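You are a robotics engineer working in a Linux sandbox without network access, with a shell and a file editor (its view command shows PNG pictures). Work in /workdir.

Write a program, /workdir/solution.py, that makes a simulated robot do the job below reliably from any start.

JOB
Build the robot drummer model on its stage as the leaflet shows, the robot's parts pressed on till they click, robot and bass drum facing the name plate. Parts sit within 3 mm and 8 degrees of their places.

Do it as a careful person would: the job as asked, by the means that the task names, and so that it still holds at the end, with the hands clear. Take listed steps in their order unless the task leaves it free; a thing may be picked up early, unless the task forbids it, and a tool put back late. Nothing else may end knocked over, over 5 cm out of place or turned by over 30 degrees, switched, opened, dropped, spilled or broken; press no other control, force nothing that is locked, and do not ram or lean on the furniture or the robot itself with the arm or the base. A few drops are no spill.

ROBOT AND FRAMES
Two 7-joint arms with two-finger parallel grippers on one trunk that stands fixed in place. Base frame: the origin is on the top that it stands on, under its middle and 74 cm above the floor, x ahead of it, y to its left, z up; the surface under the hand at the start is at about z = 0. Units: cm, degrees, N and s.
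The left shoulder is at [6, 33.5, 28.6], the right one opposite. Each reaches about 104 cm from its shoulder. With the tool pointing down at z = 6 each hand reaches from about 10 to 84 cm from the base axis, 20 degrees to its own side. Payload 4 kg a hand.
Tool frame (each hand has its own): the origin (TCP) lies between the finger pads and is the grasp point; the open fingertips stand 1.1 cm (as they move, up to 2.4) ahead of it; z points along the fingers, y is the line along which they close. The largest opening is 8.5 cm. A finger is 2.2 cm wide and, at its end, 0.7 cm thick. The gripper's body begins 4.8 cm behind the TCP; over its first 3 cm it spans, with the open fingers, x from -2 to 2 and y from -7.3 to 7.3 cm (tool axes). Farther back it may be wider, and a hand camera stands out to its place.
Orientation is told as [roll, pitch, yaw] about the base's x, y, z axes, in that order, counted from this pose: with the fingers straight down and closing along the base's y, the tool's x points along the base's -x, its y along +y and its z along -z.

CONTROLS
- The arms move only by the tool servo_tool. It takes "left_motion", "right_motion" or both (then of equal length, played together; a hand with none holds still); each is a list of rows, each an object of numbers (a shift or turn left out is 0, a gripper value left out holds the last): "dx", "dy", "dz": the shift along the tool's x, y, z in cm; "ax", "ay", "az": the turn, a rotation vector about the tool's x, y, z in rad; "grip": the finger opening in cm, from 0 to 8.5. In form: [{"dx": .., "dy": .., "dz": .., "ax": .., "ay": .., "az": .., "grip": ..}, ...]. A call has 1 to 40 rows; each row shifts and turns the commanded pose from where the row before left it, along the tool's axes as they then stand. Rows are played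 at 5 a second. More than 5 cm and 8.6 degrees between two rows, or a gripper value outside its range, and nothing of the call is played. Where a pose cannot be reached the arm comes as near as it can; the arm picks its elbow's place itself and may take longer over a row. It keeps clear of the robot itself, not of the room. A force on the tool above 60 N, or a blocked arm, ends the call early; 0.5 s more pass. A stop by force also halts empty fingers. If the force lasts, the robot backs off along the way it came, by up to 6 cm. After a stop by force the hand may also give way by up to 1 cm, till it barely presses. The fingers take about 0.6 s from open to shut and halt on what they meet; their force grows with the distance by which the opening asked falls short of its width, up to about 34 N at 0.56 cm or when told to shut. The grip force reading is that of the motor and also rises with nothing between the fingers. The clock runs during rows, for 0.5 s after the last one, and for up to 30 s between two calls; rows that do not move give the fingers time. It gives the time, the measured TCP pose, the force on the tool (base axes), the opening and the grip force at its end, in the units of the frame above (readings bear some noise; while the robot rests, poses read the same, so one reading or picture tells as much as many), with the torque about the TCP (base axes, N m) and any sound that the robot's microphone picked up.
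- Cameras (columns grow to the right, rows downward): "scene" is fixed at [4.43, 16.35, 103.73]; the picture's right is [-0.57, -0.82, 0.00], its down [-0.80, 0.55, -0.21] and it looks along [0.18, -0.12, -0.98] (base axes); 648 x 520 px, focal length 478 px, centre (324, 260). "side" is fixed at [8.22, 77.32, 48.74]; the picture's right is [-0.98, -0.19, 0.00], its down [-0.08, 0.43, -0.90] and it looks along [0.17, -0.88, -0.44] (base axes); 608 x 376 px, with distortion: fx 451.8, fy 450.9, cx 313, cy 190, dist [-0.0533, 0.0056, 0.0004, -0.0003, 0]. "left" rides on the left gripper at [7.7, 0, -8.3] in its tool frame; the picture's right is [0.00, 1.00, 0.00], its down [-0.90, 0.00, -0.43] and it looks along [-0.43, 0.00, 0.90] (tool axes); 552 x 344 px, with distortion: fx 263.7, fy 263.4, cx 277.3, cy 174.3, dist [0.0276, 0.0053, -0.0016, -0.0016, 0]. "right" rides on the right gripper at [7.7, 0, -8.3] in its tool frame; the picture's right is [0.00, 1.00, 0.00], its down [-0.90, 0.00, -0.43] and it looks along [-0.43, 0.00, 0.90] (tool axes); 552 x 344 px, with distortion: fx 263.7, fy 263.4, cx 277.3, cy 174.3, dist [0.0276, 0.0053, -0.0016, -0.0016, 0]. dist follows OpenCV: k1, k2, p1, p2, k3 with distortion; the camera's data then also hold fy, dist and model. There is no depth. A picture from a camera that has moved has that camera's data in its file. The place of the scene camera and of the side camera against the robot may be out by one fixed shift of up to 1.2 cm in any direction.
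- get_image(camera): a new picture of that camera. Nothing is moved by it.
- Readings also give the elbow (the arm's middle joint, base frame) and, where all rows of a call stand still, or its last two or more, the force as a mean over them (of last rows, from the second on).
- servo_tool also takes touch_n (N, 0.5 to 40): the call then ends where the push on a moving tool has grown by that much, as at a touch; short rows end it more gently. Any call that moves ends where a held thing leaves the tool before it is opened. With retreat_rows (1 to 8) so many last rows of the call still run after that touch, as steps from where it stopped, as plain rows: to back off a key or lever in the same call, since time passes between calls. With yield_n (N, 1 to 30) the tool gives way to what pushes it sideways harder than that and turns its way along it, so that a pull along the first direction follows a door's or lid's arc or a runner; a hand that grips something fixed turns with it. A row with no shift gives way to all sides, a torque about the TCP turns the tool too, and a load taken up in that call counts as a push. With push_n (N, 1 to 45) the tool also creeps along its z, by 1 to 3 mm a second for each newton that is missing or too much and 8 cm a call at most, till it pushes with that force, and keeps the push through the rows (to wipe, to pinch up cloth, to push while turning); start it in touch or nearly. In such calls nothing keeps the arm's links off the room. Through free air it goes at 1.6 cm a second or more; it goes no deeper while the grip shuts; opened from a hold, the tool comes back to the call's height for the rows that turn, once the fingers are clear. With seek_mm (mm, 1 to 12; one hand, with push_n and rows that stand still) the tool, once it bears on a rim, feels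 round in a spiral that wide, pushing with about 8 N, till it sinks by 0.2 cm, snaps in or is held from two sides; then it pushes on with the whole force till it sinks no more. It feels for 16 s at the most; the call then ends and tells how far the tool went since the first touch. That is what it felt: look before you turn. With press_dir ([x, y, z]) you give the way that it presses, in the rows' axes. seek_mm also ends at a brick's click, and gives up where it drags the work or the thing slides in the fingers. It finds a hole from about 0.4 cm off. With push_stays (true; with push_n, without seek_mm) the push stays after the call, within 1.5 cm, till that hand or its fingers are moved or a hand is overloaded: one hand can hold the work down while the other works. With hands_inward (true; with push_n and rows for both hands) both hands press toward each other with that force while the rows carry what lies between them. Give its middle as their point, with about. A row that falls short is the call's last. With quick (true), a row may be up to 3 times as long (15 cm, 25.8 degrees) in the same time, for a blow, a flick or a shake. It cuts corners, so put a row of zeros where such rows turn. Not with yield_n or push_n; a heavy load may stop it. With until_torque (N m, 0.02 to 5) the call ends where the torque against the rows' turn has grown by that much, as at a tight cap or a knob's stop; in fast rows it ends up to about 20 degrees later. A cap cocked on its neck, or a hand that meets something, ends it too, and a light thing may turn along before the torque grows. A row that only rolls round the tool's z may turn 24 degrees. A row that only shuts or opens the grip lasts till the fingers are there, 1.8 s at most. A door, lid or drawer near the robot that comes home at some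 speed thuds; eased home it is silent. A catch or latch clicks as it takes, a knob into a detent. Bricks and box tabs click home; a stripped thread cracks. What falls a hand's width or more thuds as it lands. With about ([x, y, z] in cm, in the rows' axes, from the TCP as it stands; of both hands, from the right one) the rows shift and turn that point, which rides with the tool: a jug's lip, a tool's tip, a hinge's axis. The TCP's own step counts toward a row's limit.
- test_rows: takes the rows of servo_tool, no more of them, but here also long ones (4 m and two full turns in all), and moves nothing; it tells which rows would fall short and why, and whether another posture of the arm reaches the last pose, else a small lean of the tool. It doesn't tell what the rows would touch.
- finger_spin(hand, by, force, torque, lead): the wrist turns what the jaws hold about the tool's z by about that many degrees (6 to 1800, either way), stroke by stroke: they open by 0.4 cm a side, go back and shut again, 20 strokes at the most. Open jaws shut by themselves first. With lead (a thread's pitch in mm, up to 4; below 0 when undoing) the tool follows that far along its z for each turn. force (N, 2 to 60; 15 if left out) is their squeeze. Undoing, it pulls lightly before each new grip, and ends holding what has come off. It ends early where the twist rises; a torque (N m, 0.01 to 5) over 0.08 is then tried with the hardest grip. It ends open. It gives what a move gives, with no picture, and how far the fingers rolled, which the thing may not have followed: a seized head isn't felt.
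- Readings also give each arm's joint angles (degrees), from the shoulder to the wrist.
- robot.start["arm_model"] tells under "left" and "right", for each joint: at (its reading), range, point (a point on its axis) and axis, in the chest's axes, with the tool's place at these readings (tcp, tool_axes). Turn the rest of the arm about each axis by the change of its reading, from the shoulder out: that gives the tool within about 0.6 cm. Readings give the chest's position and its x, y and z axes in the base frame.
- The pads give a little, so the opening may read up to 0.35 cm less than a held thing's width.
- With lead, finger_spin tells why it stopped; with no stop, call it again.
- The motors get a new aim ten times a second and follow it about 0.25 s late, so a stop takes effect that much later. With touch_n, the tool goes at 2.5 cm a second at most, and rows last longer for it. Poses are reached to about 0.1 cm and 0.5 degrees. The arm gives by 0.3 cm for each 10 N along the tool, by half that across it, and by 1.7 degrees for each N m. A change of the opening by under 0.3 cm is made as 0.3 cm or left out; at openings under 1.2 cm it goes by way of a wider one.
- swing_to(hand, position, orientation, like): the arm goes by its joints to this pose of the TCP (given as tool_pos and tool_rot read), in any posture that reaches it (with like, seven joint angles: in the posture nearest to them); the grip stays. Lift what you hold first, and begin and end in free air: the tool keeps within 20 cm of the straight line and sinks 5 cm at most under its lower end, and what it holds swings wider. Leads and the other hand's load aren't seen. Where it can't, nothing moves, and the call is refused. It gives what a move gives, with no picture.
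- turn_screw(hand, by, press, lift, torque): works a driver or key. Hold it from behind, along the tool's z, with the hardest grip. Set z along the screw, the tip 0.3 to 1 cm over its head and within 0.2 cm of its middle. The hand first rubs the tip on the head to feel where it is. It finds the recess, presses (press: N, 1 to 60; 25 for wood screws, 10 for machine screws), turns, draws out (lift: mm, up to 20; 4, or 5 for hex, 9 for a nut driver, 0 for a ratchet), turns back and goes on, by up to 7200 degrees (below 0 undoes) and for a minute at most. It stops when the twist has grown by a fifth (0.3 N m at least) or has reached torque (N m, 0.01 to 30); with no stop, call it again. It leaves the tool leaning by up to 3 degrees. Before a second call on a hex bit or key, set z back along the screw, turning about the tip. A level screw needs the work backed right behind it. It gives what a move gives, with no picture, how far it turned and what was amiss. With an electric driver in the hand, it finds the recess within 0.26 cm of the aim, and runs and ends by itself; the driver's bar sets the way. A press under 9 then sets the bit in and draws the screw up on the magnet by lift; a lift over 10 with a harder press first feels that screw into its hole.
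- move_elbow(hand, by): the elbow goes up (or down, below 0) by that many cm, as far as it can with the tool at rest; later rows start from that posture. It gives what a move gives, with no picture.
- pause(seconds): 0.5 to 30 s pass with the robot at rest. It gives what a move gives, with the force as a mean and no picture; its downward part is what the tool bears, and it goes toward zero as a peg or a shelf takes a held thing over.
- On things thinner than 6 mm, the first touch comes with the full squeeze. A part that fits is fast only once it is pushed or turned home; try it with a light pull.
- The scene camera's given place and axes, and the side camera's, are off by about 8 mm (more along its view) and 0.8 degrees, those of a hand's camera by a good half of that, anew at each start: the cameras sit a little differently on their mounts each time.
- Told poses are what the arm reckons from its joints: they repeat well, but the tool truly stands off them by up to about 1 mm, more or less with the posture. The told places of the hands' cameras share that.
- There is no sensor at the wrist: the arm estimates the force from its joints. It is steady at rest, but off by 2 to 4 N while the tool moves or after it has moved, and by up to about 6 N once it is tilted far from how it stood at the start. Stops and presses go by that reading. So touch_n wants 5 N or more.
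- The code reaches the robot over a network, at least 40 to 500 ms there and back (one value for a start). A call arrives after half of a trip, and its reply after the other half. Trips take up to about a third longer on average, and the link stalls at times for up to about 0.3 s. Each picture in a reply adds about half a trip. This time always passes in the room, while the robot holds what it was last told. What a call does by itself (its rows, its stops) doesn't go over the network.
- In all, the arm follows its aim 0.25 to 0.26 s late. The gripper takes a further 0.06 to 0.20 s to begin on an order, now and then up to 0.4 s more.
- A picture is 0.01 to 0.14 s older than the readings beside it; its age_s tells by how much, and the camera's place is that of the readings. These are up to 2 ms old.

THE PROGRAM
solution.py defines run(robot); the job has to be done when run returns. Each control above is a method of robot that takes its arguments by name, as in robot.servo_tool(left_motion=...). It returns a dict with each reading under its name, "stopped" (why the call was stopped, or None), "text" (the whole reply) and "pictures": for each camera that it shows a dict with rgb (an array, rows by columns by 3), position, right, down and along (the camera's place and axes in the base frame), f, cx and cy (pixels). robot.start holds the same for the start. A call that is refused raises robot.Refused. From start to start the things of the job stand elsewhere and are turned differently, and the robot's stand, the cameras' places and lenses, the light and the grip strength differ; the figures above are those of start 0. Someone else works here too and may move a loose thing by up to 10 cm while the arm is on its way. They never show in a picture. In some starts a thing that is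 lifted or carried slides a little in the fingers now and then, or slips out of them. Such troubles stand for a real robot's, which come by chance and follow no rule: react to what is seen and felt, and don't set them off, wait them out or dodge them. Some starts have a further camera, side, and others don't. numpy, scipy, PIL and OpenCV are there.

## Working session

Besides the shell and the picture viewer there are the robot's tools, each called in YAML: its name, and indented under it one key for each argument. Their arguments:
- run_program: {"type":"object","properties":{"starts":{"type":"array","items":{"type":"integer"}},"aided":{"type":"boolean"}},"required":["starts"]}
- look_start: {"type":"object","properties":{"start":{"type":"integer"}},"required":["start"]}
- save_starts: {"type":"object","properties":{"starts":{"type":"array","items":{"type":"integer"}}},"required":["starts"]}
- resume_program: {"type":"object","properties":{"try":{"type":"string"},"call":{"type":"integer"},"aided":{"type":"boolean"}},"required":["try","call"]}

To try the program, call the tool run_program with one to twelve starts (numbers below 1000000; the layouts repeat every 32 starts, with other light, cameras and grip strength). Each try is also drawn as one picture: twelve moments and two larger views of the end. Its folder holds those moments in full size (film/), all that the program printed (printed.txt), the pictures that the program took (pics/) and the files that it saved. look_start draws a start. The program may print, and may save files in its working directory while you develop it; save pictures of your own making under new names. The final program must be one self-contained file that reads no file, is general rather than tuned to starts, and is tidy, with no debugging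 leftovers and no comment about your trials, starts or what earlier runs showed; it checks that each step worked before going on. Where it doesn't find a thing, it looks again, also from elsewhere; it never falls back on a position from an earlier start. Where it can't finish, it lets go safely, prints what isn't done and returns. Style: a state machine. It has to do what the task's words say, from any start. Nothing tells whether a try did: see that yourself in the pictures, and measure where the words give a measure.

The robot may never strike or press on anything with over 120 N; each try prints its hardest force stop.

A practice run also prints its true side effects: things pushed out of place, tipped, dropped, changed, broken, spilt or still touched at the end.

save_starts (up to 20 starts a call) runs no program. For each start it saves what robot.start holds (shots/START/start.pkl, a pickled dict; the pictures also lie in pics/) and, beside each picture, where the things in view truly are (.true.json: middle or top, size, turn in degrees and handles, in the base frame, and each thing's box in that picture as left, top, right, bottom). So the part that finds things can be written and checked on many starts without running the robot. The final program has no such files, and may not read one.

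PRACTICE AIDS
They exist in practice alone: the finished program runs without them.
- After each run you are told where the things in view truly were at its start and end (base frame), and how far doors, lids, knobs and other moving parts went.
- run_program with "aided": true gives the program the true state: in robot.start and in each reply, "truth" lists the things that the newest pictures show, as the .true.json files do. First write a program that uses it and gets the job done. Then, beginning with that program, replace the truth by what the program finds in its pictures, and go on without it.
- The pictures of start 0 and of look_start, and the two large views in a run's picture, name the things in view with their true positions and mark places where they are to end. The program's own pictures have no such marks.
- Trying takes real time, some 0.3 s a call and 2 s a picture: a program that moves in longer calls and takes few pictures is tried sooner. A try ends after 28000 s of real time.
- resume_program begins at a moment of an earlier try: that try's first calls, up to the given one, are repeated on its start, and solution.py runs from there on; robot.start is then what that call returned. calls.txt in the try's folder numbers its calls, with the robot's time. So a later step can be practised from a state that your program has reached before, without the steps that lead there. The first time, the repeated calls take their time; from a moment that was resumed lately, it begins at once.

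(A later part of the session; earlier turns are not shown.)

```bash
cd /workdir && sed -n 1050,1560p solution.py
```

```text
        self.servo([], grip=width, still=1)

    def slide(self, end, step=1.5, **options):
        """A short, straight and slow move."""
        return self.servo(glide(self.aim, end, step, 0.07), **options)

    def push(self, force):
        """Presses straight down with this force for a second."""
        self.servo([], still=5, push_n=force, press_dir=(-self.tool[2, :3]).tolist())

    def raise_elbow(self):
        """Brings the elbow most of the way back up."""
        elbow, planned = self.read('elbow'), self.posture(self.aim[None])[1][0]
        if length(elbow - planned) > 6.5:
            self.cell.call('move_elbow', hand=self.name, by=float(planned[2] - elbow[2]) + 1)
            self.aim = self.tool

    def reset_posture(self):
        """Swings the arm into the very posture that the plans count on."""
        like = self.posture(self.aim[None])[0][0] * JOINT_SIGNS[self.name]
        orientation = Rotation.from_matrix(self.aim[:3, :3] @ TOOL_DOWN).as_euler('xyz', True)
        with contextlib.suppress(self.cell.robot.Refused):
            self.cell.call('swing_to', hand=self.name, position=self.aim[:3, 3].tolist(),
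                           orientation=orientation.tolist(), like=like.tolist())
        self.aim = self.tool

    def mend_posture(self):
        """Resets the posture where the hand has room to sway meanwhile, and elsewhere raises the elbow."""
        sway = self.chain(np.linspace(self.joints, self.posture(self.aim[None])[0][0], 9))[-1]
        if self.cell.room(self, sway).min() > NARROW:
            self.reset_posture()
        self.raise_elbow()

    def steady_rows(self, path):
        """How many rows can be played before the arm strays far from its planned postures, or toward something."""
        courses = np.array([self.forecast(path), self.posture(path)[0]])
        elbows, wrists = self.chain(courses.reshape(-1, 7))[[3, 5], :, :3, 3]
        forearms = np.linspace(elbows, wrists, 5)[:3].reshape(3, 2, -1, 3)
        solids = [*self.cell.solids(), (self.other.arm, EYE)]
        real, planned = np.min([shape.distance(carry(inverse(frame), forearms)) for shape, frame in solids], (0, 1))
        in_range = (np.abs(courses[0] - courses[1]) < 40) & (np.abs(courses[0]) < 171)
        on_course = in_range.all(1) & (length(forearms[0, 0] - forearms[0, 1]) < 13)
        return leading(on_course & (real > np.minimum(planned - 1, 11.5)))

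    def travel(self, path):
        """Follows a planned path in legs, and mends the posture between them."""
        shortfalls = 0
        while len(path):
            if self.steady_rows(path[:3]) < len(path[:3]):
                self.mend_posture()
            path = np.concatenate([glide(self.aim, path[0]), path[1:]])
            leg, path = np.split(path, [max(self.steady_rows(path[:36]), 2)])
            stopped = self.servo(leg, still=0 if len(path) else 2)
            if stopped and any(word in stopped for word in ('force', 'blocked', 'left the')):
                raise Setback(f'the {self.name} arm was stopped: {stopped}')
            astray = length(to_motion(inverse(self.aim) @ leg) * (1, 1, 1, 20, 20, 20))
            if astray[-1] > 1.5:
                shortfalls += 1
                if shortfalls > 2:
                    raise Setback(f'the {self.name} arm fell short of its path')
                self.mend_posture()
                path = np.concatenate([leg[min(astray.argmin() + 1, len(leg) - 1):], path])


class Cell:
    """The robot, what is known of the things around it, and paths that keep clear of them."""

    def __init__(self, robot):
        self.robot, self.reading = robot, robot.start
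        self.hands = [Hand(self, 'left'), Hand(self, 'right')]
        self.things = []
        self.sounds = ''
        self.random = np.random.default_rng(0)

    @property
    def free_hands(self):
        return [hand for hand in self.hands if not hand.load]

    def call(self, control, **arguments):
        holds = {hand: hand.hold for hand in self.hands if hand.load}
        self.reading = getattr(self.robot, control)(**arguments)
        self.sounds += str(self.reading.get('heard') or '')
        for hand, hold in holds.items():
            hand.load.pose = hand.tool @ hold
        return self.reading['stopped']

    def pictures(self, hand):
        """A picture from each hand, this one's last."""
        return [hand.other.picture(), hand.picture()]

    def present(self, skip=()):
        return [thing for thing in self.things if thing.pose is not None and thing not in skip]

    def solids(self, skip=()):
        return [(thing.shape, thing.pose) for thing in self.present(skip)]

    @staticmethod
    def gap(thing, tools, links, width, load):
        """The room between a thing and a hand with its arm's links, at each tool pose. load is a shape and its hold."""
        gaps = [gap_between(gripper(width), tools, thing.shape, thing.pose),
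                thing.shape.distance(carry(inverse(thing.pose), links)).min(1) - LINK_RADIUS]
        if load:
            gaps.append(gap_between(load[0], tools @ load[1], thing.shape, thing.pose))
        return np.min(gaps, 0) - thing.berth

    def clearance(self, hand, tools, width, load=None, skip=()):
        """The least room between a hand with its arm and the things, at each tool pose."""
        room, links = np.where(hand.leeway(tools) > -4, np.inf, -np.inf), hand.links(tools)
        for thing in self.present(skip):
            alive = np.flatnonzero(room > -0.5)
            if len(alive):
                room[alive] = np.minimum(room[alive], self.gap(thing, tools[alive], links[alive], width, load))
        return room

    @staticmethod
    def elbow_room(hand, tools, width, other_tool):
        """The least room between the two arms at each tool pose of one of them."""
        other = hand.other
        stays = length(other_tool[:3, 3] - other.aim[:3, 3]) < 10
        sag = other.read('elbow') - other.posture(other.aim[None])[1]
        other_links = other.links(other_tool[None], stays * sag)[0]
        links, mine, theirs = hand.links(tools), gripper(width), gripper(other.width)
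        return np.min([length(links[:, :, None] - other_links).min((1, 2)) - 2 * LINK_RADIUS - 2,
                       mine.distance(carry(inverse(tools), other_links)).min(1) - LINK_RADIUS - 1,
                       theirs.distance(carry(inverse(other_tool), links)).min(1) - LINK_RADIUS - 1,
                       theirs.gap(mine, inverse(other_tool) @ tools)], 0)

    def rooms(self, hand, tools, width, mind_other=True):
        """At each tool pose (columns), a hand's room to each thing, to its joints' limits and to the other arm."""
        load, links = hand.load and (hand.load.shape, hand.hold), hand.links(tools)
        rooms = [self.gap(thing, tools, links, width, load) for thing in self.present([hand.load])]
        rooms.append(2 * hand.leeway(tools) + 9)
        if mind_other:
            rooms.append(self.elbow_room(hand, tools, width, hand.other.aim))
        return np.array(rooms)

    def room(self, hand, tools):
        """The least room around a hand, its arm and its load at each tool pose."""
        return self.rooms(hand, tools, hand.width).min(0)

    def path(self, hand, end, mind_other=True):
        """Poses that lead the hand to the end without touching anything, with a rest at each corner, or None."""
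        def clear_rows(start, stop, margin):
            rows = hand.rows(start, stop, margin / WIDE)
            tools = hand.chain(np.linspace(start, stop, 3 * len(rows) + 1)[1:])[-1]
            offsets = to_motion((inverse(ends)[:, None] @ tools).reshape(-1, 4, 4)).reshape(2, -1, 6)
            away = np.maximum(length(offsets * (1, 1, 1, 15, 15, 15)) - 4, 0)
            wanted = np.minimum((at_ends[..., None] + 0.1 * away).min(1), margin) - 0.15
            is_clear = (self.rooms(hand, tools, hand.width, mind_other) > wanted).all(0)
            count = leading(is_clear & (tools[:, 2, 3] > ends[:, 2, 3].min() - 3)) // 3
            return rows[:count], count == len(rows)

        ends = np.array([hand.aim, end])
        at_ends = self.rooms(hand, ends, hand.width, mind_other)
        if at_ends[:, 1].min() < 0:
            return None
        at_ends = np.minimum(at_ends, np.maximum(at_ends.min(0), 0.7))
        route = self.plain_route(hand, ends, clear_rows)
        route = self.winding_route(hand, ends, clear_rows) if route is None else route
        if route is None:
            return None
        path = np.concatenate([ends[:1], hand.chain(route)[-1, :-1], ends[1:]])
        corners = length(np.diff(path[:, :3, 3], 2, axis=0)) > 1.8
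        return np.repeat(path, np.r_[0, 1 + corners, 1], 0)

    @staticmethod
    def plain_route(hand, ends, clear_rows):
        """Joint angles that go up, across and down again, or None."""
        is_near = length(ends[1, :3, 3] - ends[0, :3, 3]) < 10
        for height in (0, 8, 12, 16, 20, 24)[0 if is_near else 1 if hand.load else 3:]:
            raised = pose(np.maximum(height - ends[:, 2:3, 3], 0) * Z) @ ends
            stops, legs = hand.posture(np.array([ends[0], *raised, ends[1]]))[0], []
            for start, stop in zip(stops, stops[1:]):
                rows, is_through = clear_rows(start, stop, WIDE)
                if not is_through:
                    break
                legs += [rows] if np.abs(stop - start).max() > 0.01 else []
            else:
                return np.concatenate(legs or [stops[-1:]])
        return None

    def winding_route(self, hand, ends, clear_rows):
        """Joint angles that are found by growing routes from both ends in random steps till two meet, or None."""
        trees = [[joints[None]] for joints in hand.posture(ends)[0]]
        for attempt in range(240):
            mine, theirs = trees[attempt % 2], trees[1 - attempt % 2]
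            route = mine[self.random.integers(len(mine))]
            tool = hand.chain(route[-1])[-1]
            tool = pose(self.random.normal((0, 0, 3), 7)) @ tool @ pose(rotation=spin(self.random.normal(0, 0.25, 3)))
            rows, _ = clear_rows(route[-1], np.clip(hand.posture(tool[None])[0][0], JOINT_LOW, JOINT_HIGH), NARROW)
            if len(rows) > 2:
                route = np.concatenate([route, rows])
                other = min(theirs, key=lambda branch: length((branch[-1] - route[-1]) * (3, 3, 0, 3, 2, 2, 1)))
                rows, is_through = clear_rows(route[-1], other[-1], NARROW)
                if is_through:
                    whole = np.concatenate([route, rows, other[-2::-1]])
                    return self.shortened(whole[::-1] if attempt % 2 else whole, clear_rows)
                mine += [route, np.concatenate([route, rows[:-2]])]
        return None

    def shortened(self, route, clear_rows):
        for _ in range(20):
            first, last = np.sort(self.random.integers(len(route), size=2))
            rows, is_through = clear_rows(route[first], route[last], WIDE)
            if is_through and len(rows) < last - first:
                route = np.concatenate([route[:first + 1], rows, route[last + 1:]])
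        return route

    def park(self, hand, cost):
        """Takes a hand to the parking place that is nearest and has the least cost. Returns whether it could."""
        places = np.array(list(itertools.product((24, 32, 40), hand.side * np.array([14, 26, 38, 50, 62]), [24])))
        parks = (pose(places, TOOL_DOWN)[:, None] @ turn(Z, np.array([10, 90, 170, 260]))).reshape(-1, 4, 4)
        parks = parks[(self.clearance(hand, parks, OPEN) > 2) & (hand.leeway(parks) > 3)]
        for index in np.argsort(hand.effort(parks) + [cost(park) for park in parks])[:6]:
            path = self.path(hand, parks[index])
            if path is not None:
                hand.travel(path)
                return True
        return False

    def make_way(self, hand, tools):
        """Gets the other hand clear of this hand at all these tool poses. Returns whether it could."""
        if self.elbow_room(hand, tools, OPEN, hand.other.aim).min() < WIDE:
            self.park(hand.other, lambda park: -5 * min(self.elbow_room(hand, tools[::-2], OPEN, park).min(), 5))
        return self.elbow_room(hand, tools, OPEN, hand.other.aim).min() >= WIDE

    def set_opening(self, hand, width):
        """Brings the empty fingers to this opening, after drawing them back if they need the room."""
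        stands = hand.aim @ pose(-np.outer(range(8), Z))
        rooms = np.min([self.rooms(hand, stands, opening) for opening in np.linspace(hand.width, width, 5)], 0)
        back = np.minimum(rooms, 0.5).sum(0).argmax()
        if back:
            hand.slide(stands[back])
        hand.grip(width)

    def try_to_go(self, hand, end, width=None):
        """Takes a hand through free air, moving the other aside if it has to. Returns whether there was a way."""
        if width is not None and abs(width - hand.width) > 0.2:
            self.set_opening(hand, width)
        path = self.path(hand, end, mind_other=bool(hand.other.load))
        if path is not None and not hand.other.load and not self.make_way(hand, path):
            path = self.path(hand, end)
        if path is not None:
            hand.travel(path)
        return path is not None

    def withdraw(self, hand):
        """Backs a hand away from whatever it is close to."""
        hand.aim = hand.tool
        if self.room(hand, hand.aim[None])[0] < 1.5:
            ways = np.array([hand.aim @ shift(z=-5), shift(z=4) @ hand.aim][::-1 if hand.load else 1])
            hand.slide(ways[int(np.diff(self.room(hand, ways))[0] > 2)], step=1)

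    def aim_camera(self, hands, target, bearings, costs):
        """Has a hand's camera see the target from a cheap bearing: azimuth, elevation, distance. Returns the hand."""
        lines = directions(bearings)
        rolls, glances = np.array(list(itertools.product(range(0, 360, 45), (0, -22, 22)))).T
        cameras = pose(target + bearings[:, 2:] * lines, axes(-lines, np.cross(lines, Z)))
        cameras = (cameras[:, None] @ turn(Z, rolls) @ turn(Y, glances)).reshape(-1, 4, 4)
        costs, choices = np.add.outer(costs, np.abs(glances) / 20).ravel(), []
        for hand in hands:
            tools = cameras @ inverse(hand.camera)
            cost = costs + 0.5 * hand.effort(tools) + (angle(tools[:, :3, 2], -Z) / 50) ** 2
            order = cheapest(np.where(hand.leeway(tools) > 6, cost, np.inf), 4000)
            if hand.other.load:
                lowered = inverse(LIFT) @ hand.other.aim
                for stand in (hand.other.aim, lowered, lowered @ BACK):
                    order = order[self.elbow_room(hand, tools[order], OPEN, stand) > 2.5]
            order = order[:600][self.clearance(hand, tools[order[:600]], OPEN) > 1.5]
            choices += [(cost[index], hand, tools[index]) for index in order[:48:8]]
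        for _, hand, tool in sorted(choices, key=lambda choice: choice[0]):
            if self.try_to_go(hand, tool, OPEN):
                return hand
        return None

    def look(self, hands, target, azimuth, elevation=45, distance=18, skip=()):
        """A picture of the target, from as near to the given bearing as one of the hands can get, or None."""
        changes = np.array(list(itertools.product((0, -20, 20, -45, 45), (0, 12, 25, 40), (0, 4, 9))))
        changes = changes[changes[:, 1] + elevation < 90]
        bearings = changes + (azimuth, elevation, distance)
        hidden = blocked(target, target + bearings[:, 2:] * directions(bearings), self.solids(skip))
        hand = self.aim_camera(hands, target, bearings, np.abs(changes) @ (0.06, 0.1, 0.3) + 4 * hidden)
        return hand and hand.picture()


# ---------------------------------------------------------------------------------------------- scene

LIKELY = 6  # the least score with which a part counts as found
# The views that cover one half of the table: the x and y of the spot looked at, azimuth, elevation and distance.
TOUR = ((35, 2, 180, 55, 29), (35, 2, 90, 45, 32), (32, 30, 170, 60, 28), (30, 30, 80, 62, 29), (19, 27, 0, 58, 29),
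        (38, 31, -80, 55, 29), (18, 6, 10, 58, 29), (35, 0, -60, 70, 27), (45, 15, 150, 62, 28))


def on_table(xs, ys, z, headings):
    places = np.array(list(itertools.product(xs, ys, [z])), float)
    return (pose(places)[:, None] @ turn(Z, np.array(headings))).reshape(-1, 4, 4)


def overlap(part, shape, frame):
    """Whether a shape at this pose takes up the same place as a part."""
    return max(np.mean(part.shape.distance(carry(inverse(part.pose) @ frame, shape.skin[0])) < 0.2),
               np.mean(shape.distance(carry(inverse(frame) @ part.pose, part.shape.skin[0])) < 0.2)) > 0.12


class Scene:
    """Finds the stage, the parts and the room's fittings, and keeps their poses up to date."""

    def __init__(self, cell):
        self.cell, self.random = cell, cell.random
        self.stage = Thing('stage', STAGE)
        self.parts = kit(self.stage)
        self.board = Thing('board', BOARD, berth=0)
        self.leaflet = Thing('leaflet', LEAFLET, berth=0.2)
        self.furniture = Thing('furniture', FURNITURE, berth=1)
        self.rack = Thing('rack', RACK, shift(48.5), berth=3.2)
        self.trunk = Thing('trunk', TRUNK, EYE, berth=0.5)
        unseen = Shape(block(GREY, (0, 70), (-70, 70), (0, 12.5)),
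                       block(GREY, (0, 30), (-36, 36), (-9, 0), place=shift(46) @ LEAFLET_PLANE))
        self.unseen = Thing('what has not been seen yet', unseen, EYE)
        cell.things += [self.board, self.unseen, self.stage, self.leaflet, self.furniture, self.rack, self.trunk]
        cell.things += self.parts

    def solids(self, skip=()):
        """The shapes and poses of what may hide a part."""
        return self.cell.solids([self.board, self.furniture, self.rack, self.unseen, *skip])

    def sights(self, pictures, skip=()):
        return [Sight(picture, self.solids(skip)) for picture in pictures]

    def tour(self):
        """Pictures of the whole table from all sides, each hand taking its own half."""
        pictures = []
        for hand in self.cell.hands[::-1]:
            for x, y, azimuth, elevation, distance in TOUR:
                target = np.array([x, hand.side * y, 2])
                pictures.append(self.cell.look([hand], target, hand.side * azimuth, elevation, distance, [self.unseen]))
        return [picture for picture in pictures if picture]

    def find_room(self, pictures):
        """Finds the stage, calibrates the cameras on it, and then finds the board and the leaflet."""
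        sights = self.sights(pictures, [self.stage, self.leaflet])
        mounts = {hand: Guess(EYE, 0.6, 0.6) for hand in self.cell.hands}
        self.find_stage(sights, mounts)
        sights = self.sights(pictures, [self.leaflet])
        starts = on_table(range(24, 44, 2), range(-12, 12, 2), 0, [0])
        board, match = find_sheet(sights, [GREEN], (-15.5, 15.5), (-39, 39), shift(z=BOARD_TOP), starts, self.random)
        if match < 0.3:
            raise Setback('the board is not to be seen')
        self.board.pose = board
        starts = board @ on_table(range(15, 23), range(-12, 13, 2), 0, [0])
        printed = [CREAM, BROWN, BLUE, RED, YELLOW]
        leaflet, _ = find_sheet(sights, printed, (0, 20), (-21, 21), LEAFLET_PLANE, starts, self.random)
        guess = Guess(leaflet, (1, 1, 0.01), (0.02, 0.02, 3))
        settle([(LEAFLET_FACE, guess, EYE)], pictures, self.solids([self.leaflet]), (10, 6, 4, 3))
        self.leaflet.pose = guess.pose
        self.furniture.pose = self.rack.pose = shift(np.clip(guess.pose[0, 3], *board[0, 3] + (16, 22)), board[1, 3])
        self.unseen.pose = None

    def find_stage(self, sights, mounts=None):
        """Finds the stage anywhere on the board, and tells its front by the name plate and the pegs."""
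        pictures = [sight.picture for sight in sights]
        starts = on_table(range(20, 50, 3), range(-20, 20, 3), BOARD_TOP, range(0, 180, 22))
        rough, _ = find_sheet(sights, [BROWN], (-11.8, 11.8), (-8.8, 8.8), shift(z=1.6), starts, self.random)
        guess = Guess(rough, (1, 1, 0.01), (0.02, 0.02, 3))
        found, counts = settle([(STAGE_FLOOR, guess, EYE)], pictures, [], (14, 10, 7, 5, 3), mounts)
        if share(found, counts) < 0.35:
            raise Setback('the stage is not to be seen')
        ways = [Guess(frame, (0.1, 0.1, 0.01), (0.02, 0.02, 0.3)) for frame in guess.pose @ turn(Z, [0, 180])]
        floor = [(STAGE_FLOOR, guess.pose)]
        marks = [np.prod(settle([(STAGE_MARKS, way, EYE)], pictures, floor, (2,), mounts), 0).sum() for way in ways]
        guess = Guess(ways[np.argmax(marks)].first, (1, 1, 0.01), (0.02, 0.02, 3))
        settle([(STAGE, guess, EYE)], pictures, [], (3, 2, 2), mounts)
        self.move_stage(guess.pose)
        for hand, mount in (mounts or {}).items():
            hand.mount = hand.mount @ mount.pose

    def headroom(self, shape, frames):
        """How far a shape at each pose is above what it could rest on."""
        supports = ((BOARD, self.board.pose), (LEAFLET, self.leaflet.pose), (STAGE_SLAB, self.stage.pose))
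        return np.min([support.distance(carry(np.float32(inverse(place) @ frames), shape.tips)).min(1)
                       for support, place in supports if place is not None], 0)

    def score(self, shape, frames, sights, count=260):
        """How well a resting shape at each pose explains the sights."""
        return likeness(shape, frames, sights, count) - 25 * np.maximum(np.abs(self.headroom(shape, frames)) - 0.1, 0)

    def fit(self, kind, seed, sights):
        """The score and the pose with which a kind of part best explains the sights around a seed point."""
        shape, random, count = kind.shape, self.random, 1500
        leans = np.concatenate([np.tile(EYE, (count // 2, 1, 1)), CUBE_TURNS[random.integers(24, size=count // 2)],
                                pose(rotation=Rotation.random(2 * count, random_state=random).as_matrix())])
        anchors = 0.8 * random.choice(kind.keyed, len(leans)) + 0.2 * kind.keyed.mean(0)
        frames = pose(seed) @ turn(Z, random.uniform(0, 360, len(leans))) @ leans @ pose(-anchors)
        drops = self.headroom(shape, frames)
        frames[:, 2, 3] -= drops
        frames = frames[np.argsort(np.abs(drops) + random.random(len(drops)))[:count]]
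        frames = frames[np.argsort(-likeness(shape, frames, sights, 50))[:12]]
        frames, _ = climb(lambda f: self.score(shape, f, sights, 70), frames, shape.centre, 0.6, 20, random)
        twins = frames[0] @ kind.twins
        frames = np.concatenate([frames[:4], twins[np.argsort(-likeness(shape, twins, sights))[:4]]])
        frames, _ = climb(lambda f: self.score(shape, f, sights, 100), frames, shape.centre, 0.4, 12, random)
        frames, scores = climb(lambda f: self.score(shape, f, sights), frames[:2], shape.centre, 0.2, 6, random)
        return scores[0], frames[0]

    def confirm(self, part, frames, sights):
        """Fits a part's edges from these poses and their twins, and takes the best if enough of them are there."""
        pictures, results = [sight.picture for sight in sights], []
        twins = np.concatenate([frame @ part.kind.twins for frame in frames])
        scores = likeness(part.shape, twins, sights)
        for index in np.argsort(-scores)[:6 * len(frames)]:
            if results and scores[index] < 0.6 * scores.max():
                break
            guess = part.kind.guess(twins[index], 0.4, 10)
            found, counts = settle([(part.shape, guess, EYE)], pictures, self.solids([part]), (5, 3, 2))
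            merit = self.score(part.shape, guess.pose[None], sights)[0] + 0.15 * ((found - 0.3) * counts).sum()
            results.append((merit, guess.pose, share(found, counts)))
        merit, frame, seen = max(results, key=lambda result: result[0])
        is_there = seen > part.kind.seen and merit > LIKELY
        if is_there:
            rivals = [other for other, twin, _ in results if not part.kind.alike(frame, twin)]
            lead = merit - max(rivals, default=merit / 2)
            part.pose, part.pictures, part.certain = frame, pictures, lead > 16 and len(pictures) > 1
        return is_there

    def find_parts(self, parts, pictures):
        """Looks for these parts wherever the pictures show something that the known things do not explain."""
        for part in parts:
            part.pose = None
        coloured = [part for part in parts if part.shape is not STAND]
        for batch, by_colour in ((coloured, True), (parts, True), (parts, False)):
            batch = [part for part in batch if part.pose is None and (by_colour or part.shape is STAND)]
            if not batch:
                continue
            sights = self.sights(pictures)
            keys = {part.kind.key for part in batch}
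            if by_colour:
                seeds = blobs(sights, keys, self.cell.solids([self.unseen]))
            else:
                seeds = dict.fromkeys(keys, self.poles(sights))
            found = [(*self.fit(kind, seed, facing(sights, seed)), kind, seed)
                     for kind in dict.fromkeys(part.kind for part in batch) for seed in seeds[kind.key]]
            for score, frame, kind, seed in sorted(found, key=lambda entry: -entry[0]):
                part = next((part for part in batch if part.kind is kind and part.pose is None), None)
                placed = [other for other in batch if other.pose is not None]
                if part and score > LIKELY and not any(overlap(other, kind.shape, frame) for other in placed):
                    updated = self.sights([sight.picture for sight in facing(sights, seed)])
                    if self.score(kind.shape, frame[None], updated)[0] > score / 2:
                        self.confirm(part, [frame], updated)

    def poles(self, sights):
        """The likeliest places for the middle of a stand that is upright, or leans on the leaflet."""
        upright = on_table(np.arange(0, 58, 0.45), np.arange(-47, 47, 0.45), 0, [0])
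        upright[:, 2, 3] -= self.board.shape.distance(carry(inverse(self.board.pose), upright[:, :3, 3] + 2 * Z)) - 2
        tips = carry(self.leaflet.pose @ LEAFLET_PLANE, self.random.uniform((2, -21, 0.3), (13, 21, 0.3), (15000, 3)))
        rises = np.arcsin(np.minimum((tips[:, 2] - 1) / 10.75, 1))
        headings = self.random.uniform(-80, 80, len(tips))
        leaning = pose(tips) @ turn(Z, headings) @ turn(Y, 90 - np.degrees(rises)) @ shift(z=-10.75)
        frames = np.concatenate([upright, leaning])
        scores = np.concatenate([likeness(STAND, chunk, sights, 30) for chunk in np.array_split(frames, 12)])
        return apart(carry(frames[np.argsort(-scores)[:300]], 5.5 * Z[None])[:, 0], 8)

    def inspect(self, part):
        """Looks at a part from close by, from as many sides as it takes. Returns whether it is there."""
        target, pictures = part.centre, []
        front = np.degrees(np.arctan2(-part.pose[1, 1], -part.pose[0, 1]))
        for side in (20, 120, -100, 190, 70):
            pictures += filter(None, [self.cell.look(self.cell.free_hands, target, front + side, 42, 18, [part])])
            if len(pictures) < 2:
                continue
            sights, frames = self.sights(pictures, [part]), [part.pose]
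            for _ in range(2):
                frames.append(self.fit(part.kind, carry(frames[-1], part.shape.centre[None])[0], sights)[1])
            if not self.confirm(part, frames, sights):
                self.find_parts([part], pictures)
                if part.pose is None:
                    return self.search(part, target, pictures)
            target = part.centre
            if part.certain:
                break
        return len(pictures) > 1

    def search(self, part, spot, pictures=()):
        """Looks for a part all round the spot where it was last. Returns whether it was found."""
        pictures = list(pictures)
        for azimuth in (180, 60, -60):
            pictures += filter(None, [self.cell.look(self.cell.free_hands, spot * (1, 1, 0), azimuth, 62, 30, [part])])
        self.find_parts([part], pictures)
        return part.pose is not None

    def refine(self, part, pictures):
        """Sharpens a part's pose. Returns whether the last picture shows the part where it was."""
        guess = part.kind.guess(part.pose, 0.3, 6)
        found, counts = settle([(part.shape, guess, EYE)], pictures, self.solids([part]), (7, 4, 3, 2))
        if share(found[0, -1], counts[0, -1]) < part.kind.seen:
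            return False
        gap = self.headroom(part.shape, guess.pose[None])[0]
        part.pose = shift(z=-0.6 * gap * (abs(gap) < 0.4)) @ guess.pose
        return True

    def locate_load(self, hand, pictures):
        """Measures how the part sits in the fingers, where it may have slid. Returns whether it was seen."""
        part, sights, results = hand.load, self.sights(pictures, [hand.load]), []
        starts = hand.tool @ from_motion(self.random.normal(size=(8, 6)) * np.linspace(0, (1.2, 0, 1.2, 0, 0.3, 0), 8))
        slid, _ = climb(lambda tools: likeness(part.shape, tools @ hand.hold, sights), starts, (0, 0, 1.5),
                        (0.5, 0.1, 0.5), (2, 14, 2), self.random, rounds=7)
        for frame, favour in ((part.pose, 1.15), (hand.tool @ hand.first_hold, 1.05), (slid[0] @ hand.hold, 1)):
            _, guess, offset = model = hand.model(frame)
            seen = share(*settle([model], pictures, self.solids([part]), (7, 4, 3, 2)))
            results.append((seen * favour, guess.pose @ offset))
        seen, frame = max(results, key=lambda result: result[0])
        if seen > part.kind.seen:
```

```bash
cd /workdir && sed -n 1560,2112p solution.py
```

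```text
        if seen > part.kind.seen:
            part.pose = frame
        return seen > part.kind.seen

    def model(self, part, stage):
        """A part as it is to be fitted, in a hand or on its seat."""
        for hand in self.cell.hands:
            if hand.load is part:
                return hand.model(part.pose)
        return part.shape, part.kind.guess(part.seat, *(0.04, 0.4) if part.done else (0.12, 2), stage, part.pose), EYE

    def fit_together(self, parts, pictures, reaches):
        """Fits the stage and these parts. Returns the share of each one's edges that was found, and its pose."""
        stage = Guess(self.stage.pose, (0.4, 0.4, 0.03), (0.1, 0.1, 1.5))
        models = [(STAGE, stage, EYE), *(self.model(part, stage) for part in parts)]
        found, counts = settle(models, pictures, self.solids([self.stage, *parts]), reaches)
        return [share(*row) for row in zip(found, counts)], [guess.pose @ offset for _, guess, offset in models]

    def measure(self, parts, pictures):
        """Updates the poses of the stage and these parts. Returns whether the stage, and each part, were seen.

        A short search can mistake one of the stage's parallel edges for the next, so a wide one is tried as well.
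        """
        short, wide = (self.fit_together(parts, pictures, (*first, 7, 4, 3, 2, 2)) for first in ((), (14, 10)))
        shares, frames = wide if sum(wide[0]) > sum(short[0]) + 0.04 else short
        seen = np.greater(shares, [0.35 if parts else 0.5, *(part.kind.seen for part in parts)])
        if seen[0]:
            self.move_stage(frames[0])
            for part, frame in itertools.compress(zip(parts, frames[1:]), seen[1:]):
                part.pose = frame
        return seen

    def measure_seat(self, part, pictures):
        """Fits the stage, a part and what it stands on. Returns whether they were all seen."""
        return all(self.measure([part] if part.parent is self.stage else [part, part.parent], pictures))

    def find_stage_again(self, pictures):
        if not self.measure([], pictures)[0]:
            self.find_stage(self.sights(pictures, [self.stage]))

    def move_stage(self, frame):
        for part in self.parts:
            if part.seated:
                part.pose = frame @ inverse(self.stage.pose) @ part.pose
        self.stage.pose = frame

    def unseat(self, part):
        """Counts a part as loose again, with all that stands on it."""
        part.seated = part.clicked = part.done = part.certain = False
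        for child in self.parts:
            if child.parent is part and child.seated:
                self.unseat(child)

    def watch(self, hand):
        """Brings the other hand's camera to where it sees the held part and its peg across this hand's view."""
        part = hand.load
        hovering, target = shift(z=1.2) @ part.seat, part.seat[:3, 3] + Z
        tool = hovering @ inverse(hand.hold)
        bearings = np.array(list(itertools.product(range(0, 360, 15), (20, 32, 45, 60), (16, 20, 25, 31))))
        eyes = target + bearings[:, 2:] * directions(bearings)
        solids = [*self.solids([part]), (gripper(hand.width), tool)]
        points = (target, target, *carry(hovering, part.shape.skin[0][:14]))
        hidden = [blocked(point, eyes, solids, 0) for point in points]
        if part.parent is not self.stage:
            hidden += 6 * [blocked(part.parent.centre, eyes, self.solids([part, part.parent]), 0)]
        across = angle(directions(bearings), unit((tool @ hand.camera)[:3, 3] - target))
        costs = 8 * np.mean(hidden, 0) + ((across - 90) / 30) ** 2 + bearings[:, 1:] @ (0.04, 0.25)
        costs += part.tries * self.random.random(len(costs))
        self.cell.aim_camera([hand.other], target, bearings, costs)

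    def round_stage(self, elevation, distance):
        """Pictures of the stage from three sides."""
        skip = [self.stage, *(part for part in self.parts if part.seated)]
        views = [self.cell.look(self.cell.free_hands, self.stage.centre + 4 * Z, azimuth, elevation, distance, skip)
                 for azimuth in (-95, 180, 95)]
        return [picture for picture in views if picture]


# ---------------------------------------------------------------------------------------------- plans

PASSING_COST = 5
LEANS = shift(z=1.9) @ turn(X, [0, -12, 12]) @ shift(z=-1.9)  # of the fingers across their pads


class Planner:
    """Chooses grasps that serve both where a part lies and at its seat, if need be by way of the other hand."""

    def __init__(self, cell):
        self.cell, self.random = cell, cell.random

    def costs(self, hand, tools, widths, part, slack=0.0):
        """What it costs to work on a part at each tool pose, and to come and go; inf where that cannot be done."""
        visits = ((tools, 0), (tools, SPARE), (tools @ shift(z=-2.5), SPARE), (tools @ BACK, SPARE), (LIFT @ tools, 0))
        tilt = angle(tools[:, :3, 2], -Z)
        leeway = np.min([hand.leeway(frames) for frames, _ in visits[1:]], 0)
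        room = np.where((tilt < 72) & (leeway > 4), 2.0, 0)
        for width, (frames, spare) in itertools.product(np.unique(widths), visits):
            alive = np.flatnonzero((room > 0) & (widths == width))
            clearance = self.cell.clearance(hand, frames[alive], width + spare, skip=[part])
            room[alive] = np.minimum(room[alive], clearance + slack)
        crossing = np.maximum(10 - hand.side * (tools[:, 1, 3] - 20 * tools[:, 1, 2]), 0)
        costs = (tilt / 40) ** 2 + (crossing / 20) ** 2 + 12 / np.maximum(leeway, 1) + 0.4 / (np.abs(room) + 0.15)
        return np.where(room > 0, costs, np.inf)

    def table(self, hand, part, frame, lean=EYE, slack=0.0):
        """The costs of all the grasps (turns x grasps) on a part at this pose."""
        grasps, widths, _ = part.kind.grasps
        tools = frame @ part.kind.spins[:, None] @ grasps @ lean
        costs = self.costs(hand, tools.reshape(-1, 4, 4), np.tile(widths, len(tools)), part, slack)
        return costs.reshape(tools.shape[:2])

    def picks(self, part):
        """Ways to pick a part up, the best first: a hand, its grasp, its lean out of that grasp, and the width.

        The best grasps serve at the seat too. Others allow it to be passed on, or at least to be stood upright.
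        """
        grasps, widths, costs = part.kind.grasps
        tilts = angle(grasps[:, :3, 2], -Z)
        standing_up = np.where(tilts < 66, 20 + (tilts / 30) ** 2, np.inf)
        grasps = (part.kind.spins[:, None] @ grasps).reshape(-1, 4, 4)
        widths = np.tile(widths, len(part.kind.spins))
        at_seat = {hand: self.table(hand, part, part.seat, slack=0.1).min(0) for hand in self.cell.hands}
        for leans in (LEANS[:1], LEANS[1:]):
            tables = [(hand, lean, self.table(hand, part, part.pose, lean) + costs
                       + self.random.random(len(costs)) * part.tries) for hand in at_seat for lean in leans]
            options = []
            for hand, lean, table in tables:
                totals = (table + np.minimum(at_seat[hand], standing_up)).ravel()
                options += [(totals[index], hand, lean, index) for index in cheapest(totals, 4)]
            if min((option[0] for option in options), default=np.inf) > 7 + PASSING_COST:
                for (hand, lean, table), width in itertools.product(tables, np.unique(widths)):
                    for index in cheapest(np.where(widths == width, table.ravel(), np.inf), 4):
                        meetings = self.meetings(hand, part, inverse(grasps[index]), width, at_seat[hand.other])
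                        onward = meetings[0][0] if meetings else 30
                        options.append((table.flat[index] + PASSING_COST + onward, hand, lean, index))
            for _, hand, lean, index in sorted(options, key=lambda option: option[0])[:8]:
                yield hand, grasps[index], lean, widths[index]

    def shoves(self, part):
        """Ways to push a part to where it is easier to grip, the best first: a hand, its pose and its stroke."""
        options = []
        for way, hand in itertools.product(turn(Z, np.arange(0, 360, 45))[:, :3, 0], self.cell.hands):
            moved, stroke = pose(2.3 * way) @ part.pose, pose(3 * way)
            if min(gap_between(part.shape, moved[None], *solid)[0] for solid in self.cell.solids([part])) > -0.3:
                tools = self.pokes(hand, part, way)
                tables = [self.table(taker, part, moved) + part.kind.grasps[2] for taker in self.cell.hands]
                onward = min(np.min(tables), 30)
                costs = self.costs(hand, tools, 0.0, part) + self.costs(hand, stroke @ tools, 0.0, part) + onward
                costs -= 2 * way @ unit(part.centre - (6, np.sign(part.centre[1]) * 33, 0))  # away from the arms' feet
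                options += [(costs[index], hand, tools[index], stroke) for index in cheapest(costs, 2)]
        return [option[1:] for option in sorted(options, key=lambda option: option[0])[:6]]

    def pokes(self, hand, part, way):
        """Tool poses that put the shut fingertips low down behind a part, about to meet it if they go this way."""
        count, fingers, skin = 40000, gripper(0), carry(part.pose, part.shape.skin[0])
        tips = self.random.choice(skin, count) + self.random.normal(-1.5 * way, 0.4, (count, 3))
        sways = pose(tips, spin(self.random.normal(size=(count, 3)) * (0.4, 0.4, 0)) @ TOOL_DOWN)
        tools = sways @ turn(Z, self.random.uniform(0, 360, count)) @ shift(z=-fingertip_reach(0))
        heights = np.maximum(self.random.choice([0, BOARD_TOP + 0.12], count), skin[:, 2].min() + 0.25)
        tools[:, 2, 3] += heights - carry(tools, fingers.tips)[..., 2].min(1)
        tools = tools[hand.leeway(tools) > 6][:8000]
        for step, least, most in ((0 * Z, 0.3, 0.9), (1.4 * way, -9, -0.18), (1.5 * Z, 0.3, 9), (3.5 * Z, 0.5, 9)):
            gaps = fingers.gap(part.shape, inverse(pose(step) @ tools) @ part.pose)
            tools = tools[(gaps > least) & (gaps < most)]
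        return tools[:400]

    def seats(self, hand):
        """The tool poses that would put the held part on its seat, the best first. The camera should see the peg."""
        part, solids = hand.load, self.cell.solids([hand.load])
        tools = part.seat @ part.kind.spins @ inverse(hand.hold)
        eyes, around = (tools @ hand.camera)[:, :3, 3] + Z, carry(part.seat, 1.4 * (np.array([X, -X, Y, -Y]) + Z))
        hidden = np.mean([blocked(point, eyes, solids) for point in around], 0)
        costs = self.costs(hand, tools, hand.width, part, slack=0.2) + 0.2 * hand.effort(tools) + 2 * hidden
        return tools[cheapest(costs, 4)]

    def meetings(self, giver, part, hold, width, at_seat):
        """Ways to pass a part on, the best first: cost, the giver's pose, the taker's grasp and its width."""
        taker, (grasps, widths, costs), spins = giver.other, part.kind.grasps, part.kind.spins
        grasps = (spins[:, None] @ grasps).reshape(-1, 4, 4)
        widths, costs = np.tile(widths, len(spins)), np.tile(costs + at_seat, len(spins))
        spread = angle((hold @ grasps)[:, :3, 2], Z)
        costs = np.where((spread > 55) & (spread < 155), costs + ((spread - 95) / 35) ** 2, np.inf)
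        room = np.where(np.isfinite(costs), 1.5, 0)
        moments = ((0, SPARE, 0), (SPARE, 0, 0), (0, SPARE, 2.5))
        for other_width, (opening, spare, back) in itertools.product(np.unique(widths), moments):
            mine, theirs = gripper(width + opening), gripper(other_width + spare)
            for first, second, flip in ((mine, theirs, False), (theirs, mine, True)):
                alive = np.flatnonzero((room > 0.25) & (widths == other_width))
                between = hold @ grasps[alive] @ shift(z=-back)
                room[alive] = np.minimum(room[alive], first.gap(second, inverse(between) if flip else between))
        costs = np.where(room > 0.25, costs + 1 / np.maximum(room, 0.25), np.inf)
        meetings = []
        for index in cheapest(costs, 3):
            meetings += [(costs[index] + cost, tool, grasps[index], widths[index])
                         for cost, tool in self.meeting_places(giver, part, hold, hold @ grasps[index])]
        return sorted(meetings, key=lambda meeting: meeting[0])

    def meeting_places(self, giver, part, hold, between):
        """Costs and poses of the giver at which both hands can stand, this far apart, in free air."""
        taker, count = giver.other, 3000
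        middle = axes(between[:3, 2] + Z, (between[:3, 2] - Z) * giver.side)
        sways = spin(self.random.normal(size=(count, 3)) * (0.45, 0.45, 0.7))
        tools = pose(self.random.uniform((22, -20, 9), (46, 20, 24), (count, 3)), sways @ axes(-Z, Y) @ middle.T)
        stands = ((giver, tools), (giver, tools @ BACK), (taker, tools @ between), (taker, tools @ between @ BACK))
        leeway = np.min([hand.leeway(frames) for hand, frames in stands], 0)
        costs = np.where(leeway > 5, 15 / np.maximum(leeway, 1) + 0.08 * tools[:, 2, 3], np.inf)
        order = cheapest(costs, 120)
        for hand, frames in stands:
            load = (part.shape, hold) if hand is giver else None
            order = order[self.cell.clearance(hand, frames[order], OPEN, load, [part]) > 2]
        mine, theirs = giver.links(tools[order])[:, :-2], taker.links(tools[order] @ between)[:, :-2]
        gaps = length(mine[:, :, None] - theirs[:, None]).min((1, 2))
        return [(costs[index], tools[index]) for index in order[gaps > 2 * LINK_RADIUS + 5][:2]]

    def presses(self, part):
        """Hands and poses for pressing a part home with the shut fingertips, the best first."""
        leans = (turn(Z, np.arange(0, 360, 30))[:, None] @ turn(Y, [0, -12, 12])).reshape(-1, 4, 4)
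        crown = part.seat @ shift(z=part.kind.crown + 0.4)
        tools = crown @ leans @ pose(rotation=TOOL_DOWN) @ shift(z=-fingertip_reach(0))
        tilts = angle(tools[:, :3, 2], -Z)
        costs = np.concatenate([self.costs(hand, tools, 0.0, part) + 0.25 * hand.effort(tools) + tilts / 10
                                for hand in self.cell.hands])
        return [(self.cell.hands[index // len(tools)], tools[index % len(tools)]) for index in cheapest(costs, 5)]

    def rests(self, hand):
        """Tool poses that hold the part just over a free spot of the board, upright if that can be done."""
        part, count = hand.load, 400
        turns = [hand.aim[:3, :3], hand.hold[:3, :3].T, axes(-Z, hand.aim[:3, 0] + 0.1)]
        choice = self.random.integers(3, size=count)
        places = self.random.uniform((22, -32, 0), (46, 32, 0), (count, 3))
        tools = pose(places, spin(self.random.uniform(-3, 3, (count, 1)) * Z) @ np.array(turns)[choice])
        tools[:, 2, 3] = BOARD_TOP + 0.6 - carry(tools @ hand.hold, part.shape.tips)[..., 2].min(1)
        free = self.cell.clearance(hand, shift(z=2) @ tools, hand.width + SPARE, (part.shape, hand.hold), [part]) > 2.3
        costs = self.costs(hand, tools, hand.width, part) + 0.3 * hand.effort(tools) + 4 * (choice != 1)
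        return tools[cheapest(np.where(free, costs, np.inf), 5)]


# -------------------------------------------------------------------------------------- state machine

State = enum.Enum('State', 'SURVEY CHOOSE FIND PICK SHOVE CARRY PASS_ON LINE_UP SEAT PRESS CHECK '
                           'SET_DOWN RECOVER REVIEW FINISH')

HOVER = PEG + 0.35  # the height of a part over its seat while it is lined up
TOUCH, SETTLING, COAXING, CLICKING = 6, 8, 12, 28  # forces
EMPTY = 0.3  # an opening with nothing between the fingers
MOST_TRIES, MOST_SETBACKS = 12, 36


class Builder:
    """Builds the model. Each state is a method that returns the next state; a setback leads to RECOVER."""

    def __init__(self, robot):
        self.cell = Cell(robot)
        self.scene = Scene(self.cell)
        self.planner = Planner(self.cell)
        self.troubles = (Setback, robot.Refused, ValueError, IndexError)  # the last two: a fit or a plan came up empty
        self.part = self.hand = None
        self.surveys = self.reviews = self.setbacks = 0
        self.passes = self.misses = self.stumbles = 0  # since the part was picked up

    def run(self):
        state = State.SURVEY
        while state:
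            try:
                state = getattr(self, state.name.lower())()
            except self.troubles as trouble:
                print(f'{state.name}, {self.part.name if self.part else "stage"}: {trouble}')
                self.setbacks += 1
                self.stumbles += 1
                if self.part:
                    self.part.tries += 1
                state = State.RECOVER if self.setbacks < MOST_SETBACKS else State.FINISH

    def survey(self):
        """Looks over the whole table and finds everything that is not yet in its place."""
        scene = self.scene
        self.surveys += 1
        if self.surveys == 1:
            for hand in self.cell.hands:
                hand.servo(glide(hand.aim, pose((36, 20 * hand.side, 21), TOOL_DOWN)))
            for hand in self.cell.hands:
                hand.raise_elbow()
                hand.reset_posture()
        pictures = scene.tour()
        if scene.board.pose is None:
            scene.find_room(pictures)
        else:
            scene.find_stage_again(pictures)
        scene.find_parts([part for part in scene.parts if not part.seated], pictures)
        return State.CHOOSE

    def choose(self):
        """Takes the first part in the leaflet's order that is still to do and has something to stand on."""
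        if self.scene.board.pose is None:
            return State.SURVEY if self.surveys < 3 else State.FINISH
        self.part = next((part for part in self.scene.parts if not part.done and part.tries < MOST_TRIES
                          and (part.parent is self.scene.stage or part.parent.done)), None)
        if self.part is None:
            return State.REVIEW
        return State.CHECK if self.part.seated else State.FIND

    def find(self):
        """Makes sure where the part lies and which way round."""
        part = self.part
        for twin in self.scene.parts:
            if twin.kind is part.kind and twin is not part and not twin.seated and twin.pose is not None:
                if part.pose is None or part.crosses(twin) != (part.tries // 2 % 2 == 1):
                    part.trade(twin)
        if part.pose is not None and (part.certain or self.scene.inspect(part)):
            return State.PICK
        part.tries += 2
        return State.SURVEY if self.surveys < 9 else State.CHOOSE

    def pick(self):
        """Picks the part up. Where that cannot be done, or fails again and again, the part is shoved first."""
        part = self.part
        part.fumbles += 1
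        for hand, grasp, lean, width in self.planner.picks(part) if part.fumbles % 4 else ():
            if self.cell.try_to_go(hand, part.pose @ grasp @ lean @ BACK, width + SPARE):
                break
        else:
            return State.SHOVE
        self.hand, part.certain = hand, False
        self.passes = self.misses = self.stumbles = 0
        if not self.scene.refine(part, [*part.pictures[:3], hand.picture()]):
            raise Setback('it is not where it was')
        self.close_on(hand, grasp, width, lean)
        hand.slide(LIFT @ hand.aim, step=0.8)
        part.fumbles = 0
        return State.CARRY

    def shove(self):
        """Pushes the part a little way along with the shut fingertips, clear of what it lies against."""
        part = self.part
        part.certain = False
        for hand, tool, stroke in self.planner.shoves(part):
            if self.cell.try_to_go(hand, LIFT @ tool, 0):
                break
        else:
            raise Setback('there is no way to grip it')
        self.hand = hand
        if hand.slide(tool, step=0.35, touch_n=TOUCH + 1):
            hand.slide(shift(z=0.15) @ hand.aim)
        hand.slide(stroke @ hand.aim, step=0.3, touch_n=TOUCH + 2)
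        hand.slide(LIFT @ hand.aim, step=1)
        part.pose = pose(0.6 * stroke[:3, 3]) @ part.pose
        part.tries += 1
        return State.CHOOSE

    def close_on(self, hand, grasp, width, lean=EYE):
        """Feels its way to the grasp, shuts the fingers, which squares the part to them, and checks their width."""
        tool = self.part.pose @ grasp @ lean
        hand.slide(tool @ shift(z=-2.5), touch_n=TOUCH + 2)
        has_touched = hand.slide(tool, step=0.35, touch_n=TOUCH + 1)
        if length(hand.tool[:3, 3] - tool[:3, 3]) > (0.45 if has_touched else 0.8):
            raise Setback('the fingers did not get to it')
        if has_touched:
            hand.slide(hand.aim @ shift(z=-0.15))
        hand.grip(0)
        if abs(hand.width - width) > 0.45:
            hand.grip(width + SPARE)
            raise Setback('the fingers did not close on it')
        self.part.pose = tool @ inverse(grasp)
        hand.take(self.part)

    def let_go(self, hand):
        hand.load = None
        hand.grip(hand.width + SPARE)
        hand.slide(hand.aim @ BACK, step=1.2)

    def feel_load(self):
        if self.hand.width < EMPTY:
            raise Setback('it has slipped from the fingers')

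    def carry(self):
        """Takes the part to its seat if the grasp allows, and has the other hand's camera watch."""
        hand = self.hand
        self.feel_load()
        self.scene.locate_load(hand, [hand.picture()])
        if self.stumbles > 2 or self.part.tries >= MOST_TRIES:
            if self.part.parent is not self.scene.stage:
                self.part.parent.done = False
            return State.SET_DOWN
        if any(self.cell.try_to_go(hand, LIFT @ tool) for tool in self.planner.seats(hand)):
            self.scene.watch(hand)
            return State.LINE_UP
        return State.PASS_ON if self.passes < 2 else State.SET_DOWN

    def pass_on(self):
        """Hands the part over to the other hand."""
        part, giver, taker = self.part, self.hand, self.hand.other
        self.passes += 1
        at_seat = self.planner.table(taker, part, part.seat).min(0)
        for _, tool, grasp, width in self.planner.meetings(giver, part, giver.hold, giver.width, at_seat):
            if self.cell.try_to_go(giver, tool) and self.cell.try_to_go(taker, part.pose @ grasp @ BACK, width + SPARE):
                break
        else:
            return State.SET_DOWN
        self.feel_load()
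        pictures = self.cell.pictures(taker)
        if not (self.scene.locate_load(giver, pictures) and self.scene.refine(part, pictures)):
            raise Setback('the other hand does not see it')
        self.close_on(taker, grasp, width)
        self.hand = taker
        self.let_go(giver)
        return State.CARRY

    def measure_load(self):
        """Measures the held part against its seat, in pictures from both hands."""
        self.feel_load()
        pictures = self.cell.pictures(self.hand)
        if not self.scene.locate_load(self.hand, pictures):
            raise Setback('it is not to be seen in the fingers')
        if not self.scene.measure_seat(self.part, pictures):
            raise Setback('its seat is not where it was')

    def over_seat(self, height):
        """The aim that holds the part this far over its seat."""
        return shift(z=height) @ self.part.seat @ inverse(self.part.pose) @ self.hand.aim

    def line_up(self):
        """Holds the socket just over the peg."""
        for _ in range(5):
            self.measure_load()
            sideways, height, degrees = self.part.misfit
            if sideways < 0.15 and PEG < height < HOVER + 0.4 and degrees < 3:
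                return State.SEAT
            if degrees > 12 or sideways > 2:
                raise Setback('it has shifted in the fingers')
            if height > HOVER + 1 or height < PEG + 0.1:
                self.hand.slide(self.over_seat(HOVER + 0.6), touch_n=TOUCH + 2)
            self.hand.slide(self.over_seat(HOVER), step=0.3, still=2, touch_n=TOUCH + 2)
        raise Setback('it does not hold still over its peg')

    def seat(self):
        """Lowers the part onto its peg by touch, pushes it home and lets go. After a miss it aims a little aside."""
        part, hand = self.part, self.hand
        way = (self.scene.stage.pose @ turn(Z, 137 * (self.misses - 1)))[:3, :3] @ -Y
        nudge = pose(way * min(0.1 * (self.misses % 5), 0.13 + 0.012 * self.misses))
        centred = length(carry(inverse(hand.hold), 0.7 * fingertip_reach(hand.width) * Z[None])[0, :2]) < 1.3
        self.cell.sounds = ''
        hand.slide(nudge @ self.over_seat(HOVER - 0.1), still=1)
        hand.slide(shift(z=-0.35 - part.misfit[1]) @ hand.aim, step=0.12, touch_n=TOUCH)
        if centred and part.misfit[1] > 0.3:
            hand.push(COAXING)
        if part.misfit[1] < 0.62:
            hand.push(CLICKING if part.kind.crown and centred else SETTLING)
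            self.measure_load()
        if not -0.4 < part.misfit[1] < (0.55 if part.kind.crown else 0.3) or part.misfit[2] > 9:
            hand.slide(shift(z=2) @ hand.aim, step=0.6)
            self.misses += 1
            if self.misses % 5 == 0:
                raise Setback('it does not go onto its peg')
            return State.LINE_UP
        self.straighten(part.parent)
        part.seated, part.clicked = True, 'snap' in self.cell.sounds
        self.let_go(hand)
        return State.CHECK

    def straighten(self, parent):
        """Turns what the held part stands on back into line, if it has been turned within the play of its peg."""
        if parent is not self.scene.stage and not parent.clicked and not parent.kind.is_round and parent.misfit[2] > 2:
            correction = pose((parent.seat - parent.pose)[:3] @ self.part.offset[:, 3])
            self.hand.slide(correction @ self.hand.aim, step=0.1, still=2)
            self.measure_load()

    def check(self):
        """Looks whether the part sits in its place."""
        part, scene = self.part, self.scene
        if not (scene.measure_seat(part, self.cell.pictures(self.hand)) and part.in_place):
            part.pose = part.seat
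            pictures = scene.round_stage(40, 24)
            scene.find_stage_again(pictures)
            is_seen = scene.measure_seat(part, pictures)
            part.clicked = part.clicked and part.in_place
            if not (is_seen and part.in_place):
                scene.unseat(part)
                raise Setback('it does not sit in its place')
        if part.kind.crown and not part.clicked:
            return State.PRESS
        part.done = True
        return State.CHOOSE

    def press(self):
        """Presses one of the robot's parts home with the shut fingertips."""
        part = self.part
        for hand, tool in self.planner.presses(part):
            if self.cell.try_to_go(hand, LIFT @ tool, 0):
                break
        else:
            raise Setback('there is no way to press it')
        self.hand, self.cell.sounds = hand, ''
        hand.slide(shift(z=0.6) @ tool, touch_n=TOUCH + 2)
        hand.slide(shift(z=-0.9) @ tool, step=0.15, touch_n=TOUCH)
        hand.push(CLICKING + 2 * part.tries)
        part.clicked = 'snap' in self.cell.sounds
        hand.slide(shift(z=1.5) @ LIFT @ tool)
        hand.grip(4)
        if not part.clicked:
            raise Setback('it did not click')
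        return State.CHECK

    def set_down(self):
        """Puts the part on a free spot of the board, to take it anew."""
        hand = self.hand
        self.part.tries += 1
        for tool in self.planner.rests(hand):
            if self.cell.try_to_go(hand, LIFT @ tool):
                hand.slide(shift(z=-1.5) @ tool, step=0.3, touch_n=TOUCH)
                self.let_go(hand)
                return State.CHOOSE
        raise Setback('there is no place to put it down')

    def recover(self):
        """Draws the hands back, and finds out whether the part is still held and the stage still in its place."""
        scene = self.scene
        for hand in self.cell.hands:
            if hand.load and hand.width < EMPTY:
                hand.load.pose = shift(z=2 - hand.load.centre[2]) @ hand.load.pose
                hand.load = None
            self.cell.withdraw(hand)
        if scene.board.pose is not None and not scene.measure([], self.cell.pictures(self.cell.hands[0]))[0]:
            scene.find_stage_again(scene.round_stage(55, 28))
        if self.hand and self.hand.load:
            return State.CARRY
        return State.SURVEY if self.part and self.part.tries % 4 == 3 else State.CHOOSE

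    def review(self):
        """Looks the whole model over; what has come out of place is done again."""
        scene, done = self.scene, [part for part in self.scene.parts if part.done]
        self.reviews += 1
        pictures = scene.round_stage(35, 24)
        for part in done:
            part.done = False
        for part, is_seen in zip(done, scene.measure(done, pictures)[1:]):
            part.done = is_seen and part.in_place
        return State.FINISH if all(part.done for part in done) or self.reviews > 3 else State.CHOOSE

    def finish(self):
        """Takes the hands clear and tells what is not done."""
        for hand in self.cell.hands * 2:
            with contextlib.suppress(*self.troubles):
                if hand.load:
                    hand.slide(shift(z=-hand.load.centre[2]) @ hand.aim, step=0.7, touch_n=TOUCH + 2)
                    self.let_go(hand)
                self.cell.withdraw(hand)
                self.cell.park(hand, lambda park: abs(abs(park[1, 3]) - 38))
        missing = [part.name for part in self.scene.parts if not part.done]
        print('Not done: ' + ', '.join(missing) if missing else 'The drummer is built.')


def run(robot):
    Builder(robot).run()
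```

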